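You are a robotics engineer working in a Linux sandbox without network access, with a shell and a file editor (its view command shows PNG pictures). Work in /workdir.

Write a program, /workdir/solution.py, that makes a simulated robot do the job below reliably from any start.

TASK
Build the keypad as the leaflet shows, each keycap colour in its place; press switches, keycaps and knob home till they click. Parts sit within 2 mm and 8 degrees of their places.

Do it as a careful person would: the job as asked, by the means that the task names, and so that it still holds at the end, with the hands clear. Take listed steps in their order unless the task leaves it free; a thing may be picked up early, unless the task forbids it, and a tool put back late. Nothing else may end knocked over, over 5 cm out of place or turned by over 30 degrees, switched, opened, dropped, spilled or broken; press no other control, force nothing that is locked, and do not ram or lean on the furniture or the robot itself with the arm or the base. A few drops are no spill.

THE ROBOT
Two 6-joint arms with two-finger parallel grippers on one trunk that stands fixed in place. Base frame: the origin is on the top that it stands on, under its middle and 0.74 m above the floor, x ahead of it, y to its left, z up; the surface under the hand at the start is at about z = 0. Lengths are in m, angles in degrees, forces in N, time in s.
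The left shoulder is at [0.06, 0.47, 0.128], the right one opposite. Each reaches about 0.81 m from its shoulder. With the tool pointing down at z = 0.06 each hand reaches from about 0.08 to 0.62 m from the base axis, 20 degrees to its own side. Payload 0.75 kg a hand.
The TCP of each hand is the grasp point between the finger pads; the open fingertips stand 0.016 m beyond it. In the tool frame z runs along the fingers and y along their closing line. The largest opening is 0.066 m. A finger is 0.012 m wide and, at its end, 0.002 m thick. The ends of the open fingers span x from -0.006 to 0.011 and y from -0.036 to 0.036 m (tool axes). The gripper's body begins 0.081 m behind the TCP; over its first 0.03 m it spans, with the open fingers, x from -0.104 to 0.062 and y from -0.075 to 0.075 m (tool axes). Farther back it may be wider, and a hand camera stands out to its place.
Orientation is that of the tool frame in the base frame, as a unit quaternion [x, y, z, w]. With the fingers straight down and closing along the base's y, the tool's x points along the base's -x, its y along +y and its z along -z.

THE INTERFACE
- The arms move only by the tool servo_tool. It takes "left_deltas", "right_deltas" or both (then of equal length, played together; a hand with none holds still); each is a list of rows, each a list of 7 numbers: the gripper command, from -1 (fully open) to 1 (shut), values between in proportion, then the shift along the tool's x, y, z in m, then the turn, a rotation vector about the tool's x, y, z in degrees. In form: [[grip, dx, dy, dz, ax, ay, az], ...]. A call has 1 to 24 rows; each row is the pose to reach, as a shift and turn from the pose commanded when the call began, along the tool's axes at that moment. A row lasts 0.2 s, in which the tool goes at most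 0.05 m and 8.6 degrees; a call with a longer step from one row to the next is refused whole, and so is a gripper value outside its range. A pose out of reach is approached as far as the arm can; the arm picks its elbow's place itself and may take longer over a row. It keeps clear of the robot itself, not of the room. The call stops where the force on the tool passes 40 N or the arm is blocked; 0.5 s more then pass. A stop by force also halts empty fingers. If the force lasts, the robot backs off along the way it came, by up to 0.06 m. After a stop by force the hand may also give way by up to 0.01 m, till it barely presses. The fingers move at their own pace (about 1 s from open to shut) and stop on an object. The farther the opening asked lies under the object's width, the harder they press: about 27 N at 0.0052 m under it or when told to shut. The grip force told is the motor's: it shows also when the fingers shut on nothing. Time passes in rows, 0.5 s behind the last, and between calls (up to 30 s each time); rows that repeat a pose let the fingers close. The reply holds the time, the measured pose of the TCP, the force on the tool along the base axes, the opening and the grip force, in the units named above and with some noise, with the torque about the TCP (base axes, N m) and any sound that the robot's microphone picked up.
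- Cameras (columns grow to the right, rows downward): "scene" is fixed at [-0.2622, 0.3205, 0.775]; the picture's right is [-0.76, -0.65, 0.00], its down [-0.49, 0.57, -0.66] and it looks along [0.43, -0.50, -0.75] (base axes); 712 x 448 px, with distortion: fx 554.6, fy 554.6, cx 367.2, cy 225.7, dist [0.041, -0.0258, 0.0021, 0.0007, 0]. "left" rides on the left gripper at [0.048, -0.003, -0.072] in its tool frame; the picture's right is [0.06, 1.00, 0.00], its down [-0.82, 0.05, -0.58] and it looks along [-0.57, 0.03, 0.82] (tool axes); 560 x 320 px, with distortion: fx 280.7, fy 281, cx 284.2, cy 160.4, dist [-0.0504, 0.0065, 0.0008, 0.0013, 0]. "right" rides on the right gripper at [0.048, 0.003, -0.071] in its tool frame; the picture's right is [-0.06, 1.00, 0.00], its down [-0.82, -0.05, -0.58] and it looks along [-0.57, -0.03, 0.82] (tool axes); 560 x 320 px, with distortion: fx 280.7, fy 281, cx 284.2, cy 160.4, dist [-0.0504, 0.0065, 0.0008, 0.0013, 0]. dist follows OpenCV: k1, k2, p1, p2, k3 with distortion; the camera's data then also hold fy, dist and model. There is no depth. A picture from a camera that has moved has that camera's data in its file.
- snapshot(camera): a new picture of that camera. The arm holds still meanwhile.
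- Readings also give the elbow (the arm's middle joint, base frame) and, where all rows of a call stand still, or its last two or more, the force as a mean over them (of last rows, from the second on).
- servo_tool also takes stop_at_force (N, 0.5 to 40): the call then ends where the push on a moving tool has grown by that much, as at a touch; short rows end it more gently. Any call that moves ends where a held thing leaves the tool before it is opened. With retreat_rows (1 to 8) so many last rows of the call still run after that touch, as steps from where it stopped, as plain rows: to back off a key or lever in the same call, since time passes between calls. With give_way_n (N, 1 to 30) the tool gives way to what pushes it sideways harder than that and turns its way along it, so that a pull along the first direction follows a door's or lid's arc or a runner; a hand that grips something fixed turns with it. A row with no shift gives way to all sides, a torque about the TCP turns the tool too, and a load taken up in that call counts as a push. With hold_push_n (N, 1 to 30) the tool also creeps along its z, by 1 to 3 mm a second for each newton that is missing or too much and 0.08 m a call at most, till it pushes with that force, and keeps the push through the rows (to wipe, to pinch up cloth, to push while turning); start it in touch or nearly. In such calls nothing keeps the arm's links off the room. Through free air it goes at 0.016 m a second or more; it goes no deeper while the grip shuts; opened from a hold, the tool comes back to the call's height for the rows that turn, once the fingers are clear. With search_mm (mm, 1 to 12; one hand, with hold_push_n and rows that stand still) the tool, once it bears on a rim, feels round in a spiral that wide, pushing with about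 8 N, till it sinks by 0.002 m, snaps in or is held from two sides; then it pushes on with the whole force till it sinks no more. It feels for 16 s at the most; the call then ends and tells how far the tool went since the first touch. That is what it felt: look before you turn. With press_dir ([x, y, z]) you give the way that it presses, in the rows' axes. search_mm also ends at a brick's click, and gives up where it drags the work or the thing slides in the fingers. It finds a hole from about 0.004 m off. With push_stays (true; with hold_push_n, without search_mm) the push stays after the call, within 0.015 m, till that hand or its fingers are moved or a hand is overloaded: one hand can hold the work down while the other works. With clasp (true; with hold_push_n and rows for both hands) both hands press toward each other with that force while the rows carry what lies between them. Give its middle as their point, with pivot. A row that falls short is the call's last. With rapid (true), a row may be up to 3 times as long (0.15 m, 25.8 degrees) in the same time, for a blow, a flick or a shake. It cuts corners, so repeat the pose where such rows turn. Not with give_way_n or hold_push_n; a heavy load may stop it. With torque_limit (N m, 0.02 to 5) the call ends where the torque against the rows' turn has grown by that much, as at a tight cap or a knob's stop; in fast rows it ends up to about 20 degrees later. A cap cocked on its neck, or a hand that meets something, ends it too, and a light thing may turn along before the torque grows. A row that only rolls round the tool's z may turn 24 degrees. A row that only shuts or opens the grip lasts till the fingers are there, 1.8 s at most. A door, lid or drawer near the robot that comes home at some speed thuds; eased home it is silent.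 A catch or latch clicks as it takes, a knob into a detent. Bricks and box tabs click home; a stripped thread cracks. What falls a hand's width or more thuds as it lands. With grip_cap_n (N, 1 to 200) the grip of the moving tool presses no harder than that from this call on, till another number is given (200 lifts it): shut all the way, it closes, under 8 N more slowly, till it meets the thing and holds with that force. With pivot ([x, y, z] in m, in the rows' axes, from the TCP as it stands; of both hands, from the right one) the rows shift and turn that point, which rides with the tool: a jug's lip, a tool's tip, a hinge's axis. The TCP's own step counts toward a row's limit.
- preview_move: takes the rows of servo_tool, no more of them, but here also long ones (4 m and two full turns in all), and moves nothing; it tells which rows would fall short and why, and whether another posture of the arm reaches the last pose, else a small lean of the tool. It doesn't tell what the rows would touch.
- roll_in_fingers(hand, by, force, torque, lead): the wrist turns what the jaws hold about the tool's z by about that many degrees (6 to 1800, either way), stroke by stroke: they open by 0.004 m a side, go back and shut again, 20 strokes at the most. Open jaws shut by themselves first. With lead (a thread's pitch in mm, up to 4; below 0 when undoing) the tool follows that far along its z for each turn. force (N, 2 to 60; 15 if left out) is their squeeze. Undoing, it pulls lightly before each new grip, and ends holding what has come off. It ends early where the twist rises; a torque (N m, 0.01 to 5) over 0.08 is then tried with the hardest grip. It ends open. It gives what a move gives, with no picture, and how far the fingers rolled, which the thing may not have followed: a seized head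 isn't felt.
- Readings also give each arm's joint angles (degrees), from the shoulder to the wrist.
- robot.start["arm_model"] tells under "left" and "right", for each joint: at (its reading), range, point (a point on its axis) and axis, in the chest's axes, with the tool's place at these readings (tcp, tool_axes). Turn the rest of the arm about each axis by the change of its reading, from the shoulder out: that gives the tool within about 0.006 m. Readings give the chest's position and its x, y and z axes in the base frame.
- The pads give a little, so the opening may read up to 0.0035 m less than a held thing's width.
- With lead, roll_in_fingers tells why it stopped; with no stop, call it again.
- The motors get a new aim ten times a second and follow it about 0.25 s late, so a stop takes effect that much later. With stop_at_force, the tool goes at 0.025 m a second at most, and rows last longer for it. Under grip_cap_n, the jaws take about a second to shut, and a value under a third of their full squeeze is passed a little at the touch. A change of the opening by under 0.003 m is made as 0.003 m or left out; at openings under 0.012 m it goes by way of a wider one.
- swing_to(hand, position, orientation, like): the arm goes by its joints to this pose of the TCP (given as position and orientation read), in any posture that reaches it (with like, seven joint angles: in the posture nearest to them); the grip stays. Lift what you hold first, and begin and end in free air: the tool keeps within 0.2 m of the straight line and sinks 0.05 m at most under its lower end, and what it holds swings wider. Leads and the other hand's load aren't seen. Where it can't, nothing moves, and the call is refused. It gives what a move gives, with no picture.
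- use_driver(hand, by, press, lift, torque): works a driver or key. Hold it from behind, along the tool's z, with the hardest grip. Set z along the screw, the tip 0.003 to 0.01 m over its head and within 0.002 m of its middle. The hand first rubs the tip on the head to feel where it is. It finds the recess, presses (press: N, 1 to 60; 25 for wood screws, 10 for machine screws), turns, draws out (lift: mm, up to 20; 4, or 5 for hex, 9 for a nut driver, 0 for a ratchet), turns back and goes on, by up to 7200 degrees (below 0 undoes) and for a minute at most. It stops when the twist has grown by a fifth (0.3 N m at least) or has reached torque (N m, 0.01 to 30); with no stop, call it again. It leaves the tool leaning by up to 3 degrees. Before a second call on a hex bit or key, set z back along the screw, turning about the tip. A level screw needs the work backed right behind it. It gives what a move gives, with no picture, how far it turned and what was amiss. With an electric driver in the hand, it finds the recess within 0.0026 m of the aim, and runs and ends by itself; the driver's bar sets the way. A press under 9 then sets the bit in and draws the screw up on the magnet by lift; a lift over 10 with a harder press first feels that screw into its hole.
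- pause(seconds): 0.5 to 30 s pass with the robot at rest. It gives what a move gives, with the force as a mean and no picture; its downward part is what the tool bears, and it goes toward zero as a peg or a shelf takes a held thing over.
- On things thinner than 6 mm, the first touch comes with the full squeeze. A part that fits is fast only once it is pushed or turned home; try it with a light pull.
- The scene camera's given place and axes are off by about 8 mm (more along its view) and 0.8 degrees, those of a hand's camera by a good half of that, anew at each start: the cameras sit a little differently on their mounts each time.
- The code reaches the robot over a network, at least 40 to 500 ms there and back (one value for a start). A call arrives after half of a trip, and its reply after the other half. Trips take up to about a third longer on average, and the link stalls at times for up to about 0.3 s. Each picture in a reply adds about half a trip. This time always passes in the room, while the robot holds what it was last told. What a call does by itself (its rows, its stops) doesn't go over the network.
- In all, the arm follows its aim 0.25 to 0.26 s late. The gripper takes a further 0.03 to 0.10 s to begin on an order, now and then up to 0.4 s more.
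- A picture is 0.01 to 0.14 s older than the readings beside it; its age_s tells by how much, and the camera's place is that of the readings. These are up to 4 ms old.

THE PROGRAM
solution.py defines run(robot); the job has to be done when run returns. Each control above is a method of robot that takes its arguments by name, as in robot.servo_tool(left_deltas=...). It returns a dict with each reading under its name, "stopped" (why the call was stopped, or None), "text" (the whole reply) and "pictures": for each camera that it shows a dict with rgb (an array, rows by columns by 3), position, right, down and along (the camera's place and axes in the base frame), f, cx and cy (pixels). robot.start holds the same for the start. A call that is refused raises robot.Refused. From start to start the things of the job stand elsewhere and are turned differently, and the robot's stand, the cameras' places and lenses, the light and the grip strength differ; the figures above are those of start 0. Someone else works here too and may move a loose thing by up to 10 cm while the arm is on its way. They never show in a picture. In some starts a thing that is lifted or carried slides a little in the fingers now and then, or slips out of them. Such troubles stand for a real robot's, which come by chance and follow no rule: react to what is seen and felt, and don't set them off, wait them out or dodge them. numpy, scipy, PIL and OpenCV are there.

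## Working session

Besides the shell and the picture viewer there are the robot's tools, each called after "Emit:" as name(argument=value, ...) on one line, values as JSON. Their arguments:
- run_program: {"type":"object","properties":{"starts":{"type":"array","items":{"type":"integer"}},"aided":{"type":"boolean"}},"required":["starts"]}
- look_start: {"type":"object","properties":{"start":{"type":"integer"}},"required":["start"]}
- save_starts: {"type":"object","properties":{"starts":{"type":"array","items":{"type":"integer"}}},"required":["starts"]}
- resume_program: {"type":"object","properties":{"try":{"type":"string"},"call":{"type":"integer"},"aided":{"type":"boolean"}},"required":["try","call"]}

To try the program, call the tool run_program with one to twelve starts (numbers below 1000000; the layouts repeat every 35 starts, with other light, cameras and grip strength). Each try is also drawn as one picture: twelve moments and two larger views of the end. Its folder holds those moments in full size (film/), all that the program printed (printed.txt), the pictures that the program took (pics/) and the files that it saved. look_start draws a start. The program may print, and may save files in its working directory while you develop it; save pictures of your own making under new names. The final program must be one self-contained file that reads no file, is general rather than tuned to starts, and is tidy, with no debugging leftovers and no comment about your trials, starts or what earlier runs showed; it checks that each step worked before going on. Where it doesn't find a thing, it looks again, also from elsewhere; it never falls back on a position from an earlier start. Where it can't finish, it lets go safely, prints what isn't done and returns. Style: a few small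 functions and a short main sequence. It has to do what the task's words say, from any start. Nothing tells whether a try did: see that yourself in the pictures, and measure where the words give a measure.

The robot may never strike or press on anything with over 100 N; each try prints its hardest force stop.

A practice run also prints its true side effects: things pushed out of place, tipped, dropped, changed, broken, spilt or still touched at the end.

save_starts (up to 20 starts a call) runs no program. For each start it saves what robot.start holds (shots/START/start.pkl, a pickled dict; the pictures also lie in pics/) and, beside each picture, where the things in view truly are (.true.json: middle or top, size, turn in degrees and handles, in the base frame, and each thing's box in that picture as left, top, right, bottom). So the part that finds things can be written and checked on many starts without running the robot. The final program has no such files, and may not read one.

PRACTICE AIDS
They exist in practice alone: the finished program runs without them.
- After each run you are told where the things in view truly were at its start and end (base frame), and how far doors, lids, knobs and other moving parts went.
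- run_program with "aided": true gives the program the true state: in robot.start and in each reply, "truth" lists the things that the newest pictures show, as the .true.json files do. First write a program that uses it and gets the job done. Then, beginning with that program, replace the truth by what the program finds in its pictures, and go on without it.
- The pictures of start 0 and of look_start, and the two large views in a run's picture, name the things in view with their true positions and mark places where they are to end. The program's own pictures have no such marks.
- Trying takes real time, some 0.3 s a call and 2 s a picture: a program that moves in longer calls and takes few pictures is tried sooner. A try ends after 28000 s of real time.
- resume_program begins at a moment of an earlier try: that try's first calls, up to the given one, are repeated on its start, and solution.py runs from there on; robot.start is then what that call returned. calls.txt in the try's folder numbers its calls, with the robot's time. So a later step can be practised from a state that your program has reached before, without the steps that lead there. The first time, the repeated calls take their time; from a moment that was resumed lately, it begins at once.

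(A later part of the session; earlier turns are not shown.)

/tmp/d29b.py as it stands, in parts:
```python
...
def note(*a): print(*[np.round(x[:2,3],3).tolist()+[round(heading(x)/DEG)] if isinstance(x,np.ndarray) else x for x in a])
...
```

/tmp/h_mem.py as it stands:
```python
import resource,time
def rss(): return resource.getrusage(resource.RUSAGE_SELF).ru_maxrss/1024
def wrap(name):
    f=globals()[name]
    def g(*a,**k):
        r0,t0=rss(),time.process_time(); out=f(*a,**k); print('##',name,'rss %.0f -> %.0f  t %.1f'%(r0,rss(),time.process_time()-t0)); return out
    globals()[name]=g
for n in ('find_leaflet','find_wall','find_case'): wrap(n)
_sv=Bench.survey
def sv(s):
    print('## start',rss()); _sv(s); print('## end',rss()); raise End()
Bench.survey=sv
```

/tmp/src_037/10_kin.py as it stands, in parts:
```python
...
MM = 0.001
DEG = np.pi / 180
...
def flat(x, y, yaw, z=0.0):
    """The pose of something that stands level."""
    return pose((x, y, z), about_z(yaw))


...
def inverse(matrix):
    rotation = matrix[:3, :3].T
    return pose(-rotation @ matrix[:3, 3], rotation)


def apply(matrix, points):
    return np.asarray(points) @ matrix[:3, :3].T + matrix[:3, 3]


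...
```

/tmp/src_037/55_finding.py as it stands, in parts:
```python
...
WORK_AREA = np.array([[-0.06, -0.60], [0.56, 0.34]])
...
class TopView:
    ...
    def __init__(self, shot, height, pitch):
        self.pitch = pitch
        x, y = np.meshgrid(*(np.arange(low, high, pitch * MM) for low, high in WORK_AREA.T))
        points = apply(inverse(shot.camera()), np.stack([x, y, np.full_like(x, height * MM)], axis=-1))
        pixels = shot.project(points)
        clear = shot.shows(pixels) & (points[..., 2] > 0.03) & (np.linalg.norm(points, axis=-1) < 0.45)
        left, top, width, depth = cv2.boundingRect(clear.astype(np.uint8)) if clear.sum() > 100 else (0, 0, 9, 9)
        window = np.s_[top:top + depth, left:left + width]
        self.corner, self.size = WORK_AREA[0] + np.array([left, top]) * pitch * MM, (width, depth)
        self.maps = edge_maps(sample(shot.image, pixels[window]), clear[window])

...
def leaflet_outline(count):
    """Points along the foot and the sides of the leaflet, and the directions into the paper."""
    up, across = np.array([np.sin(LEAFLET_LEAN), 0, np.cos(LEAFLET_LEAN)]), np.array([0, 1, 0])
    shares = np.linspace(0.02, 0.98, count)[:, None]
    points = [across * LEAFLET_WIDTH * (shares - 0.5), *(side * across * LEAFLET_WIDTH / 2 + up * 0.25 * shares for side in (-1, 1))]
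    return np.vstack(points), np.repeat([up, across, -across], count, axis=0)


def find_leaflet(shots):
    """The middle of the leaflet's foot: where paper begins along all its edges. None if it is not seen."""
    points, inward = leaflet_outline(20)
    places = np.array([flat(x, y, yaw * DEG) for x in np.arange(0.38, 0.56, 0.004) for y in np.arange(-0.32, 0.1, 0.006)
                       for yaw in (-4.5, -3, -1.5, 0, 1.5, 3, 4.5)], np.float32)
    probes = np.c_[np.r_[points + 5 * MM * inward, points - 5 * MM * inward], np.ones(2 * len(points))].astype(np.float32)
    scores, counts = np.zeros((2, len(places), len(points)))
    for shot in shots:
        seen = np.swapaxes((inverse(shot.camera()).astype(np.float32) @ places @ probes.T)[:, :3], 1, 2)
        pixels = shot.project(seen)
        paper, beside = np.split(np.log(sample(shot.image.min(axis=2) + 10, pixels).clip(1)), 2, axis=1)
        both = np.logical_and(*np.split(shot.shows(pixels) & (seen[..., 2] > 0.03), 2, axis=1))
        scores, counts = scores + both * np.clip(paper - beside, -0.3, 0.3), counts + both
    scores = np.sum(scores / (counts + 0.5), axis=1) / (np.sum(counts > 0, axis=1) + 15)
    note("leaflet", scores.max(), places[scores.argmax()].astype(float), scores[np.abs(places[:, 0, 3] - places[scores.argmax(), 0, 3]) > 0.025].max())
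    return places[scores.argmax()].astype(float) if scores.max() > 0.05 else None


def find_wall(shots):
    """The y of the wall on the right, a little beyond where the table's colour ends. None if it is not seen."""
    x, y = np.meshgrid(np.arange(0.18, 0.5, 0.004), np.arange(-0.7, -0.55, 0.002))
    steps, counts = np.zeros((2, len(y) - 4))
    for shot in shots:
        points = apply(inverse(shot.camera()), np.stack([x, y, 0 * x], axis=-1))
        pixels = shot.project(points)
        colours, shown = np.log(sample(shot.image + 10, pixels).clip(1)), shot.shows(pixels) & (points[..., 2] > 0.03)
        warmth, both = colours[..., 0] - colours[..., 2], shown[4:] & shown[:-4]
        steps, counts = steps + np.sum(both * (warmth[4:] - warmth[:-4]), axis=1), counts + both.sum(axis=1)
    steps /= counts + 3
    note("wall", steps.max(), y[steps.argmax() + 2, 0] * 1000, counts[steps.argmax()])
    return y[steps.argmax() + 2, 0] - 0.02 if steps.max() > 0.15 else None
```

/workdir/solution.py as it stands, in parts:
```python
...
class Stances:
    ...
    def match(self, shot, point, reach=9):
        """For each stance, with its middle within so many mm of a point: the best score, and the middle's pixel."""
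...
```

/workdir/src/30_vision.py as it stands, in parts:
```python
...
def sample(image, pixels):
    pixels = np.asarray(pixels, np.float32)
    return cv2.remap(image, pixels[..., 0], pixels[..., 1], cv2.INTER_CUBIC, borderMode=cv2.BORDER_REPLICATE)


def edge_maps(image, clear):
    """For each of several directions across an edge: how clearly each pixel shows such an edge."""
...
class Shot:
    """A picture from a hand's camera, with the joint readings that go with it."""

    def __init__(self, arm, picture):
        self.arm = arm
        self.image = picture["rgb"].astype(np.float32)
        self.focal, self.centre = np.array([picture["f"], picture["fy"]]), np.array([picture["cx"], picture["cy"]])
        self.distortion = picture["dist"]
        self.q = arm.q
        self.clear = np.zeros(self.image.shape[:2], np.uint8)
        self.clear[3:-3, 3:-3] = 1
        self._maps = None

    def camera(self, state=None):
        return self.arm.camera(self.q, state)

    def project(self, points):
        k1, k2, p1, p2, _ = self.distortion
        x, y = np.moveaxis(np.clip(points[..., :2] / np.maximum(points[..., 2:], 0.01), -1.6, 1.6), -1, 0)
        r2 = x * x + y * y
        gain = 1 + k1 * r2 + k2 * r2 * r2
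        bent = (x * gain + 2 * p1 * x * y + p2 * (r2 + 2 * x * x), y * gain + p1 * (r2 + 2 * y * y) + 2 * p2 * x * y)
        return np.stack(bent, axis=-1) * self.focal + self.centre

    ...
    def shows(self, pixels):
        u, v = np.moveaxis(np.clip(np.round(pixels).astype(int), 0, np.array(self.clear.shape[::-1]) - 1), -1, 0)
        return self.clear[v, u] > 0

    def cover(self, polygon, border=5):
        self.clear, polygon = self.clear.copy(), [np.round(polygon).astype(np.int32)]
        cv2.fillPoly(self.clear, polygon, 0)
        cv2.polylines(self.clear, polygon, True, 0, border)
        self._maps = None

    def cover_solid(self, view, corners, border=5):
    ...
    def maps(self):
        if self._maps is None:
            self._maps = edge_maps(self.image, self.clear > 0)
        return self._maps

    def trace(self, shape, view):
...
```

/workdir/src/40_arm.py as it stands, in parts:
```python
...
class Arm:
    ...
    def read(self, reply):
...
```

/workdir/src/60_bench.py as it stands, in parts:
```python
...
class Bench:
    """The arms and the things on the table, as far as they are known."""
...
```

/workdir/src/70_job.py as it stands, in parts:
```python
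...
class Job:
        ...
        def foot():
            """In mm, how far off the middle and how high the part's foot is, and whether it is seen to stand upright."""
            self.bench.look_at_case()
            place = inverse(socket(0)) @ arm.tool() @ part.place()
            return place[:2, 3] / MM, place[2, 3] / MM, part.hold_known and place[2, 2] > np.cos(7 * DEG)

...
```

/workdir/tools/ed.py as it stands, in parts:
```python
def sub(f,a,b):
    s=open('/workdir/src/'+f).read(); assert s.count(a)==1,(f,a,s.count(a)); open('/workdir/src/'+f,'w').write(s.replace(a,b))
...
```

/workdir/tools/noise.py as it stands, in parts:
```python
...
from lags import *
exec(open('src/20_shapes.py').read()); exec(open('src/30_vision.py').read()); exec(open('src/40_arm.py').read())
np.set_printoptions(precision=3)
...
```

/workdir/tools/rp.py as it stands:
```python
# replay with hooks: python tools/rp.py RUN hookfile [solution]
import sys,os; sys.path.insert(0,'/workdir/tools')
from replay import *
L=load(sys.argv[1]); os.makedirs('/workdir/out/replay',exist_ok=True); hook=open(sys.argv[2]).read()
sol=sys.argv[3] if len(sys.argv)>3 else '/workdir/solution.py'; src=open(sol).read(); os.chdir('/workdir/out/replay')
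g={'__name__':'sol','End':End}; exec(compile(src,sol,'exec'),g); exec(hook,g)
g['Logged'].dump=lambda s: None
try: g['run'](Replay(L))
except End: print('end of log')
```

```bash
cd /workdir; ls -la --time-style=full-iso runs/041_start101 runs/041_start101/pics | head -50; for d in runs/041_*; do stat -c '%w %y %n' $d/solution.py $d/printed.txt; done; dmesg 2>/dev/null | tail -20; ulimit -a | grep -i -E "mem|virt"; cat /sys/fs/cgroup/memory.max /sys/fs/cgroup/memory.events 2>/dev/null
```

```text
runs/041_start101:
total 1572
drwxr-xr-x   4 agent agent    4096 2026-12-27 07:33:29.614933200 +0000 .
drwxr-xr-x 129 agent agent    4096 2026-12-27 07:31:19.966927002 +0000 ..
-rw-r--r--   1 agent agent    1485 1970-01-01 00:00:00.000000000 +0000 calls.txt
drwxr-xr-x   2 agent agent    4096 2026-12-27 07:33:28.902933166 +0000 film
-rw-r--r--   1 agent agent 1474967 1970-01-01 00:00:00.000000000 +0000 film.png
drwxr-xr-x   2 agent agent    4096 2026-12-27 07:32:57.072876343 +0000 pics
-rw-r--r--   1 agent agent     575 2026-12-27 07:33:03.066931931 +0000 printed.txt
-rw-r--r--   1 agent agent  103257 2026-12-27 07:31:02.382084721 +0000 solution.py

runs/041_start101/pics:
total 5816
drwxr-xr-x 2 agent agent   4096 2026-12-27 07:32:57.072876343 +0000 .
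drwxr-xr-x 4 agent agent   4096 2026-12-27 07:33:29.614933200 +0000 ..
-rw-r--r-- 1 agent agent    275 1970-01-01 00:00:00.000000000 +0000 000_left.json
-rw-r--r-- 1 agent agent 287834 1970-01-01 00:00:00.000000000 +0000 000_left.png
-rw-r--r-- 1 agent agent    277 1970-01-01 00:00:00.000000000 +0000 000_right.json
-rw-r--r-- 1 agent agent 242668 1970-01-01 00:00:00.000000000 +0000 000_right.png
-rw-r--r-- 1 agent agent    276 1970-01-01 00:00:00.000000000 +0000 000_scene.json
-rw-r--r-- 1 agent agent 501392 1970-01-01 00:00:00.000000000 +0000 000_scene.png
-rw-r--r-- 1 agent agent    278 1970-01-01 00:00:00.000000000 +0000 007_right.json
-rw-r--r-- 1 agent agent 231460 1970-01-01 00:00:00.000000000 +0000 007_right.png
-rw-r--r-- 1 agent agent    277 1970-01-01 00:00:00.000000000 +0000 009_right.json
-rw-r--r-- 1 agent agent 239092 1970-01-01 00:00:00.000000000 +0000 009_right.png
-rw-r--r-- 1 agent agent    279 1970-01-01 00:00:00.000000000 +0000 012_right.json
-rw-r--r-- 1 agent agent 243739 1970-01-01 00:00:00.000000000 +0000 012_right.png
-rw-r--r-- 1 agent agent    282 1970-01-01 00:00:00.000000000 +0000 018_right.json
-rw-r--r-- 1 agent agent 230400 1970-01-01 00:00:00.000000000 +0000 018_right.png
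-rw-r--r-- 1 agent agent    282 1970-01-01 00:00:00.000000000 +0000 021_right.json
-rw-r--r-- 1 agent agent 239174 1970-01-01 00:00:00.000000000 +0000 021_right.png
-rw-r--r-- 1 agent agent    281 1970-01-01 00:00:00.000000000 +0000 025_right.json
-rw-r--r-- 1 agent agent 238048 1970-01-01 00:00:00.000000000 +0000 025_right.png
-rw-r--r-- 1 agent agent    274 1970-01-01 00:00:00.000000000 +0000 030_right.json
-rw-r--r-- 1 agent agent 256866 1970-01-01 00:00:00.000000000 +0000 030_right.png
-rw-r--r-- 1 agent agent    275 1970-01-01 00:00:00.000000000 +0000 033_right.json
-rw-r--r-- 1 agent agent 251603 1970-01-01 00:00:00.000000000 +0000 033_right.png
-rw-r--r-- 1 agent agent    279 1970-01-01 00:00:00.000000000 +0000 037_right.json
-rw-r--r-- 1 agent agent 238280 1970-01-01 00:00:00.000000000 +0000 037_right.png
-rw-r--r-- 1 agent agent    276 1970-01-01 00:00:00.000000000 +0000 041_right.json
-rw-r--r-- 1 agent agent 240711 1970-01-01 00:00:00.000000000 +0000 041_right.png
-rw-r--r-- 1 agent agent    277 1970-01-01 00:00:00.000000000 +0000 044_right.json
-rw-r--r-- 1 agent agent 232395 1970-01-01 00:00:00.000000000 +0000 044_right.png
-rw-r--r-- 1 agent agent    274 1970-01-01 00:00:00.000000000 +0000 048_right.json
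-rw-r--r-- 1 agent agent 226181 1970-01-01 00:00:00.000000000 +0000 048_right.png
-rw-r--r-- 1 agent agent    277 1970-01-01 00:00:00.000000000 +0000 052_right.json
-rw-r--r-- 1 agent agent 227454 1970-01-01 00:00:00.000000000 +0000 052_right.png
-rw-r--r-- 1 agent agent    278 1970-01-01 00:00:00.000000000 +0000 056_right.json
-rw-r--r-- 1 agent agent 236885 1970-01-01 00:00:00.000000000 +0000 056_right.png
-rw-r--r-- 1 agent agent    276 1970-01-01 00:00:00.000000000 +0000 059_right.json
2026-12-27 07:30:48.058925477 +0000 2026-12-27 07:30:48.062325633 +0000 runs/041_start100/solution.py
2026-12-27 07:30:48.718925508 +0000 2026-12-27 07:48:13.214975442 +0000 runs/041_start100/printed.txt
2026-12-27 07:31:02.378926161 +0000 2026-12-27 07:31:02.382084721 +0000 runs/041_start101/solution.py
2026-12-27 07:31:03.032339530 +0000 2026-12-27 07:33:03.066931931 +0000 runs/041_start101/printed.txt
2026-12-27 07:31:03.682926224 +0000 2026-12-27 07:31:03.685477633 +0000 runs/041_start102/solution.py
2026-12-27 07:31:04.292509728 +0000 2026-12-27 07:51:04.662983638 +0000 runs/041_start102/printed.txt
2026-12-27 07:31:15.808890349 +0000 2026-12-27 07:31:15.810712941 +0000 runs/041_start103/solution.py
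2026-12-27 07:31:16.390360295 +0000 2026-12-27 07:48:24.870975999 +0000 runs/041_start103/printed.txt
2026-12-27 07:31:19.114926961 +0000 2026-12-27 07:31:19.118375120 +0000 runs/041_start89/solution.py
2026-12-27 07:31:19.736960792 +0000 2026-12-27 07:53:37.682990953 +0000 runs/041_start89/printed.txt
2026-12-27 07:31:19.974927003 +0000 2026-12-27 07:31:19.979472473 +0000 runs/041_start90/solution.py
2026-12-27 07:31:20.590927032 +0000 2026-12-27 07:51:53.442985970 +0000 runs/041_start90/printed.txt
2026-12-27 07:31:02.742926179 +0000 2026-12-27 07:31:02.746262594 +0000 runs/041_start91/solution.py
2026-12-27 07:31:03.373147968 +0000 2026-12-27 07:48:31.422976312 +0000 runs/041_start91/printed.txt
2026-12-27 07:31:00.910926091 +0000 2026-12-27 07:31:00.914926091 +0000 runs/041_start93/solution.py
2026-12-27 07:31:01.540160337 +0000 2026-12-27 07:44:47.366965601 +0000 runs/041_start93/printed.txt
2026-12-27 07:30:47.218925437 +0000 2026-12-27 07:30:47.222925437 +0000 runs/041_start94/solution.py
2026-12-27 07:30:47.860237342 +0000 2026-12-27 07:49:02.510977798 +0000 runs/041_start94/printed.txt
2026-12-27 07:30:48.434925495 +0000 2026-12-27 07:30:48.437680752 +0000 runs/041_start97/solution.py
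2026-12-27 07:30:49.024716527 +0000 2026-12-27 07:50:38.322982379 +0000 runs/041_start97/printed.txt
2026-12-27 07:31:19.262926969 +0000 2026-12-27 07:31:19.266001530 +0000 runs/041_start98/solution.py
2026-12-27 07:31:19.871315932 +0000 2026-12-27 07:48:04.486975025 +0000 runs/041_start98/printed.txt
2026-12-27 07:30:47.990925474 +0000 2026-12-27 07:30:47.993222290 +0000 runs/041_start99/solution.py
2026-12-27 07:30:48.627659425 +0000 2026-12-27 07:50:28.730981920 +0000 runs/041_start99/printed.txt
max locked memory           (kbytes, -l) 8192
max memory size             (kbytes, -m) unlimited
virtual memory              (kbytes, -v) unlimited
```

```bash
cd /workdir; cp -r src /tmp/src_041; cat tools/ed.py; python - <<'E'
exec(open('tools/ed.py').read())
sub('30_vision.py','''    """A picture from a hand's camera, with the joint readings that go with it."""

''','''    """A picture from a hand's camera, with the joint readings that go with it."""

    last_mapped = None, None

''')
sub('30_vision.py','''        self.clear[3:-3, 3:-3] = 1
        self._maps = None
''','''        self.clear[3:-3, 3:-3] = 1
''')
sub('30_vision.py','''        cv2.polylines(self.clear, polygon, True, 0, border)
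        self._maps = None
''','''        cv2.polylines(self.clear, polygon, True, 0, border)
''')
sub('30_vision.py','''        if self._maps is None:
            self._maps = edge_maps(self.image, self.clear > 0)
        return self._maps
''','''        """The edge maps of what is not covered. They are large, so only the latest are kept."""
        if Shot.last_mapped[0] is not self.clear:
            Shot.last_mapped = self.clear, edge_maps(self.image, self.clear > 0)
        return Shot.last_mapped[1]
''')
s=open('src/55_finding.py').read()
a=s.index('def find_leaflet(shots):'); b=s.index('def find_wall(shots):')
s=s[:a]+'''def leaflet_scores(shots, places):
    """For each place of the leaflet's foot: how clearly paper begins along all its edges."""
    points, inward = leaflet_outline(20)
    probes = np.c_[np.r_[points + 5 * MM * inward, points - 5 * MM * inward], np.ones(2 * len(points))].astype(np.float32)
    steps, counts = np.zeros((2, len(places), len(points)))
    for shot in shots:
        seen = np.swapaxes((np.float32(inverse(shot.camera()) @ places) @ probes.T)[:, :3], 1, 2)
        pixels = shot.project(seen)
        paper, beside = np.split(np.log(sample(shot.image.min(axis=2) + 10, pixels).clip(1)), 2, axis=1)
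        both = np.logical_and(*np.split(shot.shows(pixels) & (seen[..., 2] > 0.03), 2, axis=1))
        steps, counts = steps + both * np.clip(paper - beside, -0.3, 0.3), counts + both
    return np.sum(steps / (counts + 0.5), axis=1) / (np.sum(counts > 0, axis=1) + 15)


def find_leaflet(shots):
    """The pose of the middle of the leaflet's foot. None if it is not seen."""
    grid = product(np.arange(0.38, 0.56, 0.004), np.arange(-0.32, 0.1, 0.006), np.linspace(-4.5, 4.5, 7) * DEG)
    places = np.array([flat(*place) for place in grid])
    scores = np.concatenate([leaflet_scores(shots, batch) for batch in np.array_split(places, 12)])
    note("leaflet", scores.max(), places[scores.argmax()])
    return places[scores.argmax()] if scores.max() > 0.05 else None


'''+s[b:]
open('src/55_finding.py','w').write(s)
E
tools/build.sh tools/common.py
cat >> /tmp/h_mem.py <<'E'
_sp=Bench.spot_parts
def sp(s,shots):
    r0=rss(); _sp(s,shots); print('## spot_parts',r0,rss())
Bench.spot_parts=sp
E
python tools/rp.py 041_start100 /tmp/h_mem.py | grep -E '##|leaflet|wall'; grep -E "leaflet|wall" runs/041_start100/printed.txt; python -c "
import resource,numpy,cv2,scipy.ndimage,scipy.spatial;from scipy.spatial.transform import Rotation;print(resource.getrusage(0).ru_maxrss/1024)"
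```

```text
def sub(f,a,b):
    s=open('/workdir/src/'+f).read(); assert s.count(a)==1,(f,a,s.count(a)); open('/workdir/src/'+f,'w').write(s.replace(a,b))
def between(f,a,b,new):
    s=open('/workdir/src/'+f).read(); i=s.index(a); j=s.index(b,i) if b else len(s); open('/workdir/src/'+f,'w').write(s[:i]+new+s[j:])
2039 solution.py
## start 116.94140625
## find_case rss 172 -> 201  t 0.5
## find_case rss 201 -> 203  t 0.4
## find_case rss 203 -> 204  t 0.5
## find_case rss 204 -> 205  t 0.4
## find_case rss 205 -> 205  t 0.5
## find_case rss 205 -> 205  t 0.4
## find_case rss 205 -> 205  t 0.4
## find_case rss 205 -> 205  t 0.4
## find_case rss 205 -> 205  t 0.4
## find_case rss 205 -> 205  t 0.4
## find_case rss 205 -> 205  t 0.4
## find_case rss 205 -> 210  t 0.4
## find_case rss 210 -> 210  t 0.4
  71   92.0 leaflet 0.15 [ 492. -128.    0.] rpy [0.  0.  1.5]
## find_leaflet rss 214 -> 214  t 3.8
  71   92.0 wall 0.48 -630.00 55.00
## find_wall rss 214 -> 214  t 0.0
## spot_parts 214.41796875 278.1640625
## end 278.1640625
  71   92.0 leaflet 0.15 [ 492. -128.    0.] rpy [0.  0.  1.5] 0.05
  71   92.0 wall 0.48 -630.00 55.00
78.01953125
```

```bash
cd /workdir; python - <<'E'
exec(open('tools/ed.py').read())
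sub('55_finding.py','''        x, y = np.meshgrid(*(np.arange(low, high, pitch * MM) for low, high in WORK_AREA.T))
        points = apply(inverse(shot.camera()), np.stack([x, y, np.full_like(x, height * MM)], axis=-1))
''','''        x, y = np.meshgrid(*(np.float32(np.arange(low, high, pitch * MM)) for low, high in WORK_AREA.T))
        points = apply(np.float32(inverse(shot.camera())), np.stack([x, y, np.full_like(x, height * MM)], axis=-1))
''')
E
tools/build.sh tools/common.py
python tools/rp.py 041_start100 /tmp/h_mem.py | grep -E '## (sp|end)|found'; grep -E "found" runs/041_start100/printed.txt | head -14
cat > /tmp/h_mem2.py <<'E'
import resource,time,atexit
atexit.register(lambda: print('## peak',resource.getrusage(resource.RUSAGE_SELF).ru_maxrss/1024, time.process_time()))
E
python tools/rp.py 041_start89 /tmp/h_mem2.py | grep -E '##|SEATED|step' | tail -20
```

```text
2039 solution.py
  71   92.0 found green keycap 1.73 [ 375.15 -103.36]
  71   92.0 found white keycap 1.46 [326.29 -64.32]
  71   92.0 found red keycap 1.36 [ 270.05 -163.44]
  71   92.0 found yellow keycap 1.18 [ 291.42 -298.78]
  71   92.0 found knob 1.14 [ 232.71 -483.13]
  71   92.0 found switch 1.07 [402.78 -63.05]
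  71   92.0 found switch 1.08 [279.79 -47.22]
  71   92.0 found purple keycap 0.88 [ 390.83 -398.91]
  71   92.0 found switch 0.71 [349.02  98.22]
  71   92.0 found switch 0.66 [ 337.18 -218.41]
  71   92.0 found switch 0.60 [ 85.26 -54.74]
  71   92.0 found blue keycap 0.43 [ 262.19 -210.79]
  71   92.0 found switch 0.33 [373.82 -23.15]
## spot_parts 216.8125 245.45703125
## end 245.45703125
  71   92.0 found green keycap 1.73 [ 375.15 -103.36]
  71   92.0 found white keycap 1.46 [326.29 -64.32]
  71   92.0 found red keycap 1.36 [ 270.05 -163.44]
  71   92.0 found yellow keycap 1.18 [ 291.42 -298.78]
  71   92.0 found knob 1.14 [ 232.71 -483.13]
  71   92.0 found switch 1.07 [402.78 -63.05]
  71   92.0 found switch 1.08 [279.79 -47.22]
  71   92.0 found purple keycap 0.88 [ 390.83 -398.91]
  71   92.0 found switch 0.71 [349.02  98.22]
  71   92.0 found switch 0.66 [ 337.18 -218.41]
  71   92.0 found switch 0.60 [ 85.26 -54.74]
  71   92.0 found blue keycap 0.43 [ 262.19 -210.79]
  71   92.0 found switch 0.33 [373.82 -23.15]
 182  245.7 found switch 0.33 [ 336.81 -217.95]
 105  184.2 SEATED switch 1
 151  263.7 SEATED switch 1
 321  585.2 SEATED switch 1
 362  645.5 SEATED switch 1
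 434  778.2 SEATED switch 1
 461  828.6 SEATED switch 1
 488  871.7 SEATED red keycap 1
 517  922.4 SEATED yellow keycap 1
 544  969.0 SEATED green keycap 1
 570 1010.2 SEATED blue keycap 1
 596 1054.1 SEATED white keycap 1
 621 1096.9 SEATED purple keycap 1
 649 1146.5 SEATED knob 1
## peak 258.03125 103.932367875
```

```bash
cd /workdir; cat > tools/final.py <<'E'
# writes the final solution.py: src without its note() lines
import glob,re,ast,sys
src=''.join(open(f).read() for f in sorted(glob.glob('/workdir/src/*.py')))
out=''.join(l for l in src.splitlines(True) if not re.match(r'\s*note\(',l))
assert 'note(' not in out
ast.parse(out)
open(sys.argv[1] if len(sys.argv)>1 else '/workdir/solution.py','w').write(out)
print(len(out.splitlines()),'lines')
E
python tools/final.py /tmp/final.py; python -c "import pyflakes" ; python -c "import black"; python -c "import pycodestyle"; python --version; awk 'length>120' /tmp/final.py | wc -l; awk 'length>130' /tmp/final.py | wc -l; awk 'length>140' /tmp/final.py | wc -l
python - <<'E'
import ast
t=ast.parse(open('/tmp/final.py').read())
fs=[(n.end_lineno-n.lineno+1,n.name) for n in ast.walk(t) if isinstance(n,ast.FunctionDef)]
print(len(fs),sorted(fs)[-14:])
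E
```

```text
Python 3.13.15
0
0
0Traceback (most recent call last):
  File "/workdir/tools/final.py", line 6, in <module>
    ast.parse(out)
    ~~~~~~~~~^^^^^
    return compile(source, filename, mode, flags,
                   _feature_version=feature_version, optimize=optimize)
  File "<unknown>", line 1942
    raise Stuck("the " + name + " would not go in")
IndentationError: expected an indented block after 'except' statement on line 1941
Traceback (most recent call last):
  File "<string>", line 1, in <module>
    import pyflakes
ModuleNotFoundError: No module named 'pyflakes'
Traceback (most recent call last):
  File "<string>", line 1, in <module>
    import black
ModuleNotFoundError: No module named 'black'
Traceback (most recent call last):
  File "<string>", line 1, in <module>
    import pycodestyle
ModuleNotFoundError: No module named 'pycodestyle'
awk: fatal: cannot open file `/tmp/final.py' for reading: No such file or directory
awk: fatal: cannot open file `/tmp/final.py' for reading: No such file or directory
awk: fatal: cannot open file `/tmp/final.py' for reading: No such file or directory
Traceback (most recent call last):
  File "<stdin>", line 2, in <module>
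FileNotFoundError: [Errno 2] No such file or directory: '/tmp/final.py'
```

```bash
cd /workdir; wc -l solution.py src/*; grep -n "last_mapped\|def leaflet_scores\|np.float32(inverse" src/*.py; grep -n -B3 -A3 'note("BLOCKED")' src/70_job.py; grep -v '^\s*note(' <(cat src/*.py) | awk 'length>120' | wc -l;  grep -v '^\s*note(' <(cat src/*.py) | awk 'length>130' | wc -l
```

```text
  2039 solution.py
   116 src/10_kin.py
   147 src/20_shapes.py
   281 src/30_vision.py
   250 src/40_arm.py
   134 src/50_room.py
   138 src/55_finding.py
   105 src/57_fallen.py
   347 src/60_bench.py
   477 src/70_job.py
  4034 total
src/30_vision.py:44:    last_mapped = None, None
src/30_vision.py:100:        if Shot.last_mapped[0] is not self.clear:
src/30_vision.py:101:            Shot.last_mapped = self.clear, edge_maps(self.image, self.clear > 0)
src/30_vision.py:102:        return Shot.last_mapped[1]
src/55_finding.py:15:        points = apply(np.float32(inverse(shot.camera())), np.stack([x, y, np.full_like(x, height * MM)], axis=-1))
src/55_finding.py:103:def leaflet_scores(shots, places):
src/55_finding.py:109:        seen = np.swapaxes((np.float32(inverse(shot.camera()) @ places) @ probes.T)[:, :3], 1, 2)
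453-                if bench.held():
454-                    bench.forget(bench.held())
455-            except Blocked:
456:                note("BLOCKED")
457-        raise Stuck("the " + name + " would not go in")
458-
459-    def withdraw(self):
78
21
```

```bash
cd /workdir; awk 'length>120 && $0 !~ /^ *note\(/ {print FILENAME":"FNR": "$0}' src/*.py | sed 's/^src.//'
```

```text
20_shapes.py:82: # clear: the share of its edges that a close picture shows at the least. sure: the score that proves it when it has fallen.
30_vision.py:85:         points = apply(view, (corners[:, None] + (corners - corners[:, None]) * np.linspace(0, 1, 9)[:, None, None, None]).reshape(-1, 3))
30_vision.py:190:         scores = shifted_scores(shot.maps(), pixels[seen], normals[seen], -reach, (2 * reach + 1,) * 2).ravel() - unlikely
30_vision.py:203:     best = max((Fit(shot, shape, view, prior, twist) for twist in [np.zeros(6), *rough_twists(shot, shape, view, prior, tries)]), key=merit)
30_vision.py:204:     return best if tries < 40 else max(best, Fit(shot, shape, view, prior, best.twist, (6, 5, 4, 3, 2, 1.5, 1.5)), key=merit)
40_arm.py:107:         usual = np.array([[-0.22, 1.7 * reach - 0.75, -0.3, -0.3, -0.3, -0.3], [0.25, 4.8 * reach, 0.8, 0.3, 0.35, 0.3]])
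40_arm.py:151:         need = max(np.linalg.norm(twists[:, :3], axis=1).max() / shift, np.linalg.norm(twists[:, 3:], axis=1).max() / self.ROW_TURN)
40_arm.py:155:         """Commands that lead each joint along a route by its friction and ease into the end; also each joint's last direction."""
40_arm.py:194:         """Lowers the command without turning it, which the motors follow most smoothly, bears down a little and eases off."""
40_arm.py:195:         start, deepest = forward(self.shoulder, self.command), by + min(3.5 * MM, 8 / (self.STIFFNESS @ self.sinking(self.q) ** 2))
40_arm.py:204:         """Pushes straight down, harder and harder, until it clicks, the force is at its limit, or the hand has gone well over the way."""
50_room.py:10:     (-3, 9, 2.5, 16), (-6, 10, 6, 8), (-8, 11, 9, 1), (-11, 13, 13, -8), (-14, 14, 17, -16), (-17, 15, 27, -29), (-20, 15, 38, -42))
50_room.py:31:     return np.max([z * np.sin(LEAFLET_LEAN) - x * np.cos(LEAFLET_LEAN), z - LEAFLET_HEIGHT, np.abs(y) - half_width], axis=0).min()
50_room.py:46:         return (np.hypot(x, y) > 0.07 and np.hypot(x - 0.06, abs(y) - 0.47) > 0.11 and x > -0.06 and y > self.wall + 0.025
50_room.py:47:                 and all(before_leaflet(apply(inverse(foot), [point]), half_width) > 0 for foot, half_width in self.leaflets))
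50_room.py:53:             q[2] - 32 * DEG, 176 * DEG - q[2], 75 * DEG - abs(q[3]), q[4] - 15 * DEG, 123 * DEG - q[4], 170 * DEG - abs(q[5])))
50_room.py:59:         from_arm = np.linalg.norm(offsets - np.outer(np.clip(offsets @ upper_arm, -0.04, 0.3), upper_arm), axis=1) - 0.035
50_room.py:65:             *(np.max(np.abs(apply(inverse(place), hand)) - size - 0.02 * (np.arange(len(hand)) < len(BODY))[:, None] * (1, 1, 0.3),
50_room.py:87:                 tool = pointing_down(point - distance * about_z(turn) @ (np.sin(lean), 0, -np.cos(lean)), turn, lean - 25 * DEG)
50_room.py:90:                     wrong_way = 0.1 * np.abs(arm.joints_for(tool) - arm.q).max() if yaw is None else 1 - np.cos(turn - yaw)
50_room.py:100:             path += [arm.joints_for(raised(tool, level - apply(tool, TIPS)[2])) for tool, level in zip(tools[1:], levels[1:])]
50_room.py:104:         """Ways to a place above the goal, straight or by a detour at that height; those that stay clearest come first."""
50_room.py:116:                       key=lambda path: round(sum(max(0, 0.002 - self.margin(arm, arm.tool(q), arm.width)) for q in path), 3))
55_finding.py:28:             tables.append(shifted_scores(self.maps, points[:, :2], along[:, 1::-1] * (1, -1), 0, self.size) / len(points))
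55_finding.py:46:     fits = [fit_at(shot, shape, place @ flat(0, 0, turn), spread(3, 8, 2.5, 2), 10) for place in places for turn in (0, np.pi)]
55_finding.py:99:     points = [across * LEAFLET_WIDTH * (shares - 0.5), *(side * across * LEAFLET_WIDTH / 2 + up * 0.25 * shares for side in (-1, 1))]
55_finding.py:106:     probes = np.c_[np.r_[points + 5 * MM * inward, points - 5 * MM * inward], np.ones(2 * len(points))].astype(np.float32)
57_fallen.py:5: # Paints as tones: red and blue less green, over the sum of all three, and the log of that sum over the picture's median.
57_fallen.py:6: PAINTS = {"red": (0.33, -0.02, -0.55), "yellow": (0.11, -0.26, -0.1), "green": (-0.18, -0.18, -0.5), "blue": (-0.08, 0.18, -0.35),
57_fallen.py:7:           "purple": (0.11, 0.18, -0.4), "white": (0.01, -0.02, 0.15), "black": (0.0, -0.01, -1.3), "brass": (0.1, -0.18, 0.0)}
57_fallen.py:12:     return [PAINTS[paint] for paint in {"switch": ["black", "white", "red"], "knob": ["brass"]}.get(name, name.split()[:1])]
57_fallen.py:27:     shares = gaussian_filter(np.histogramdd((broad[clear] / cell + 32).clip(0, 63), [np.arange(65)] * 3)[0], 1) / clear.sum()
57_fallen.py:41:         cv2.fillConvexPoly(layers, cv2.convexHull(np.int32((shot.project(solids[number]) - corner) * 16)), number + 1, shift=4)
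57_fallen.py:58:         self.angles = DEG * np.array([(yaw, lean) for lean in self.kind.leans for yaw in range(0, 360 if lean % 180 else 90, 10)])
57_fallen.py:64:         patches = sum(np.sqrt((cv2.GaussianBlur(layer, (0, 0), span / 3) - cv2.GaussianBlur(layer, (0, 0), span)).clip(0))
57_fallen.py:68:             point = shot.points_at((u, v), ground_under(shot.points_at((u, v), (PLATE + 7) * MM), self.case) + 7 * MM)[0]
57_fallen.py:79:         window = cv2.warpAffine(np.dstack([gains, -gains.max(axis=2).clip(0)]), np.c_[np.eye(2), reach - corner], (size + 2 * reach,) * 2)
57_fallen.py:85:             edges = shifted_scores(shot.maps(), pixels[counted], normals[counted], -reach, (2 * reach + 1,) * 2) / (seen.sum() + 10)
57_fallen.py:86:             scores = 4 * edges + cv2.matchTemplate(window, silhouettes(shot, self.shape, view, corner, size), cv2.TM_CCORR) / span ** 2
57_fallen.py:91:         """The stance and place that several pictures agree on best: score, the level pose under the middle, and lean."""
57_fallen.py:102:             scores = np.mean(likenesses, axis=0) - 0.3 * (scatter - 1).clip(0) - np.maximum(0.03 * propped, -0.1 * propped)
60_bench.py:77:         """The fingers have taken it at that turn; from now on it counts as level once they have tipped it by an angle."""
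60_bench.py:105:         """The room taken by the case, its shaft and the parts, as places and half sizes; the case may be thought elsewhere."""
60_bench.py:145:         """Makes an arm the working one. At its first use it is calibrated, on the case or else on a part that it can see."""
60_bench.py:152:             things = [self.case, *sorted(self.parts, key=lambda part: distance_between(part.place(), pose(arm.shoulder)))]
60_bench.py:195:         shots = [self.look_from_above(thing.place()[:2, 3], distance, 24 * DEG, heading(self.arm.tool()) + np.pi + 1.3 * (view > 0))
60_bench.py:228:                 board = np.array([(z * np.tan(LEAFLET_LEAN), y, z) for z in (0, LEAFLET_HEIGHT) for y in (-half_width, half_width)])
60_bench.py:233:         for matched, place in sorted((find_case(shot, self.case.shape) for shot in shots), key=lambda found: -found[0])[:3]:
60_bench.py:246:         trusts = [sum(support - 0.5 for other, at, support in sightings if other == name and distance_between(at, place) < 0.012)
60_bench.py:247:                   - 0.1 * sum(distance_between(at, place) < 0.018 for at in self.doubted) for name, place, _ in sightings]
60_bench.py:249:             if trust > 0.18 and all(part.holder or distance_between(part.place(), place) > 0.018 for part in self.parts):
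60_bench.py:257:         score, place, lean = Stances(name, self.case.place()).best((self.look_again(point[:2], 0.15, 24 * DEG, yaw) for yaw in yaws), point)
60_bench.py:271:         known += [self.case.place() @ in_case(xy, 0) for part, xy in self.seated if part.kind is not SWITCH or name == "switch"]
60_bench.py:273:                   if self.room.on_open_table(point) and not near(point, known, 0.011) and near(point, self.dismissed, 0.011) < 2]
60_bench.py:274:         hints = sorted(((stances.match(shot, point)[:, 0].max(), point) for point in points[:8]), key=lambda hint: -hint[0])
60_bench.py:292:             shot = self.look_at_case(self.look_from_above(socket()[:2, 3], 0.15, 24 * DEG, heading(self.arm.tool()) + turn))
60_bench.py:299:                 _, place, lean = self.examine(name, apply(shot.camera() @ askew.view, (0, 0, kind_of(name).body / 2 * MM)))
70_job.py:32:         boxes, tilt = [box for box in self.bench.boxes(but) if distance_between(box[0], place) < 0.22], tilt_of(grip.tool)
70_job.py:37:         choices = sorted(Choice(self.room.strain(*pose_for(turn, skew), boxes) + 2 * tilt ** 2 + max(0, tilt) + 3 * skew ** 2, turn, skew, play)
70_job.py:39:         possible = (choice for choice in choices[:5] if choice.cost < np.inf and self.room.allows(*pose_for(choice.turn, choice.skew), force))
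70_job.py:45:         extra = 1.5 * sum(arm is grip.arm and abs(tilt_of(tool) - tilt_of(grip.tool)) < 5 * DEG for arm, tool in self.failures)
70_job.py:63:         return [min(((choice.cost + 0.3 / part.trust + 0.4 * (grip.arm is not self.bench.arm), part, choice) for choice, part in way),
70_job.py:69:             if all(np.max(np.abs(apply(inverse(place), (x, y, 0))) - size) > 0.028 for place, size in self.bench.boxes()):
70_job.py:73:         """The first free place on which the held part can be put down: flat if the hand's slant allows, else on an edge."""
70_job.py:82:         """The strain at the most awkward socket that is left, with the case at this place; it stops counting at a limit."""
70_job.py:87:                 self.room.strain(arm, case @ in_case(xy, kind.entered, turn) @ grasp(kind, tilt), opening(kind, SNUG), boxes) + tilt ** 2
70_job.py:96:         things = [(part.place()[:3, 3], 0.025) for part in self.bench.parts] + [(arm.shoulder, 0.1) for arm in self.bench.arms]
70_job.py:98:             gaps = [np.linalg.norm((np.abs(apply(inverse(place), point)[:2]) - (0.066, 0.039)).clip(0)) for place in places]
70_job.py:104:         """How to slide the case a little, so that all sockets can be reached: the part to hold it by and its socket, the grip, the way."""
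70_job.py:106:         for step, turn in product([np.zeros(3), *circle(80, 0, corners=16) * MM], np.array([0, -12, 12, -24, 24]) * DEG):
70_job.py:111:             for (part, xy), arm, tilt, turn in product(self.bench.seated, self.bench.arms, TILTS, np.arange(4) * np.pi / 2):
70_job.py:120:         """How to take a fallen part so that it can be tipped nearest to upright: grip, choice and the angle to tip it by."""
70_job.py:126:                 choice = self.choose(grip, part.kind._replace(turns=1), part.place() @ flat(0, 0, turn), part, skews, play)
70_job.py:127:                 leans = np.array([np.arccos(about_y(tilt - end)[2] @ about_z(-turn) @ part.stance[:, 2] * 0.9999) for end in TILTS])
70_job.py:128:                 costs = choice.cost + 8 * (leans - 15 * DEG).clip(0) + TILTS ** 2 + 200 * np.linalg.norm(shift) + (arm is not self.bench.arm)
70_job.py:179:         self.room, self.case, self.ear, self.planner = self.bench.room, self.bench.case, self.bench.ear, Planner(self.bench)
70_job.py:260:             """In mm, how far off the middle and how high the part's foot is, and whether it is seen to stand upright."""
70_job.py:337:         """Sees to it that a part in its socket is fast, by its click or else by a pull. A loose one stays in the hand."""
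```

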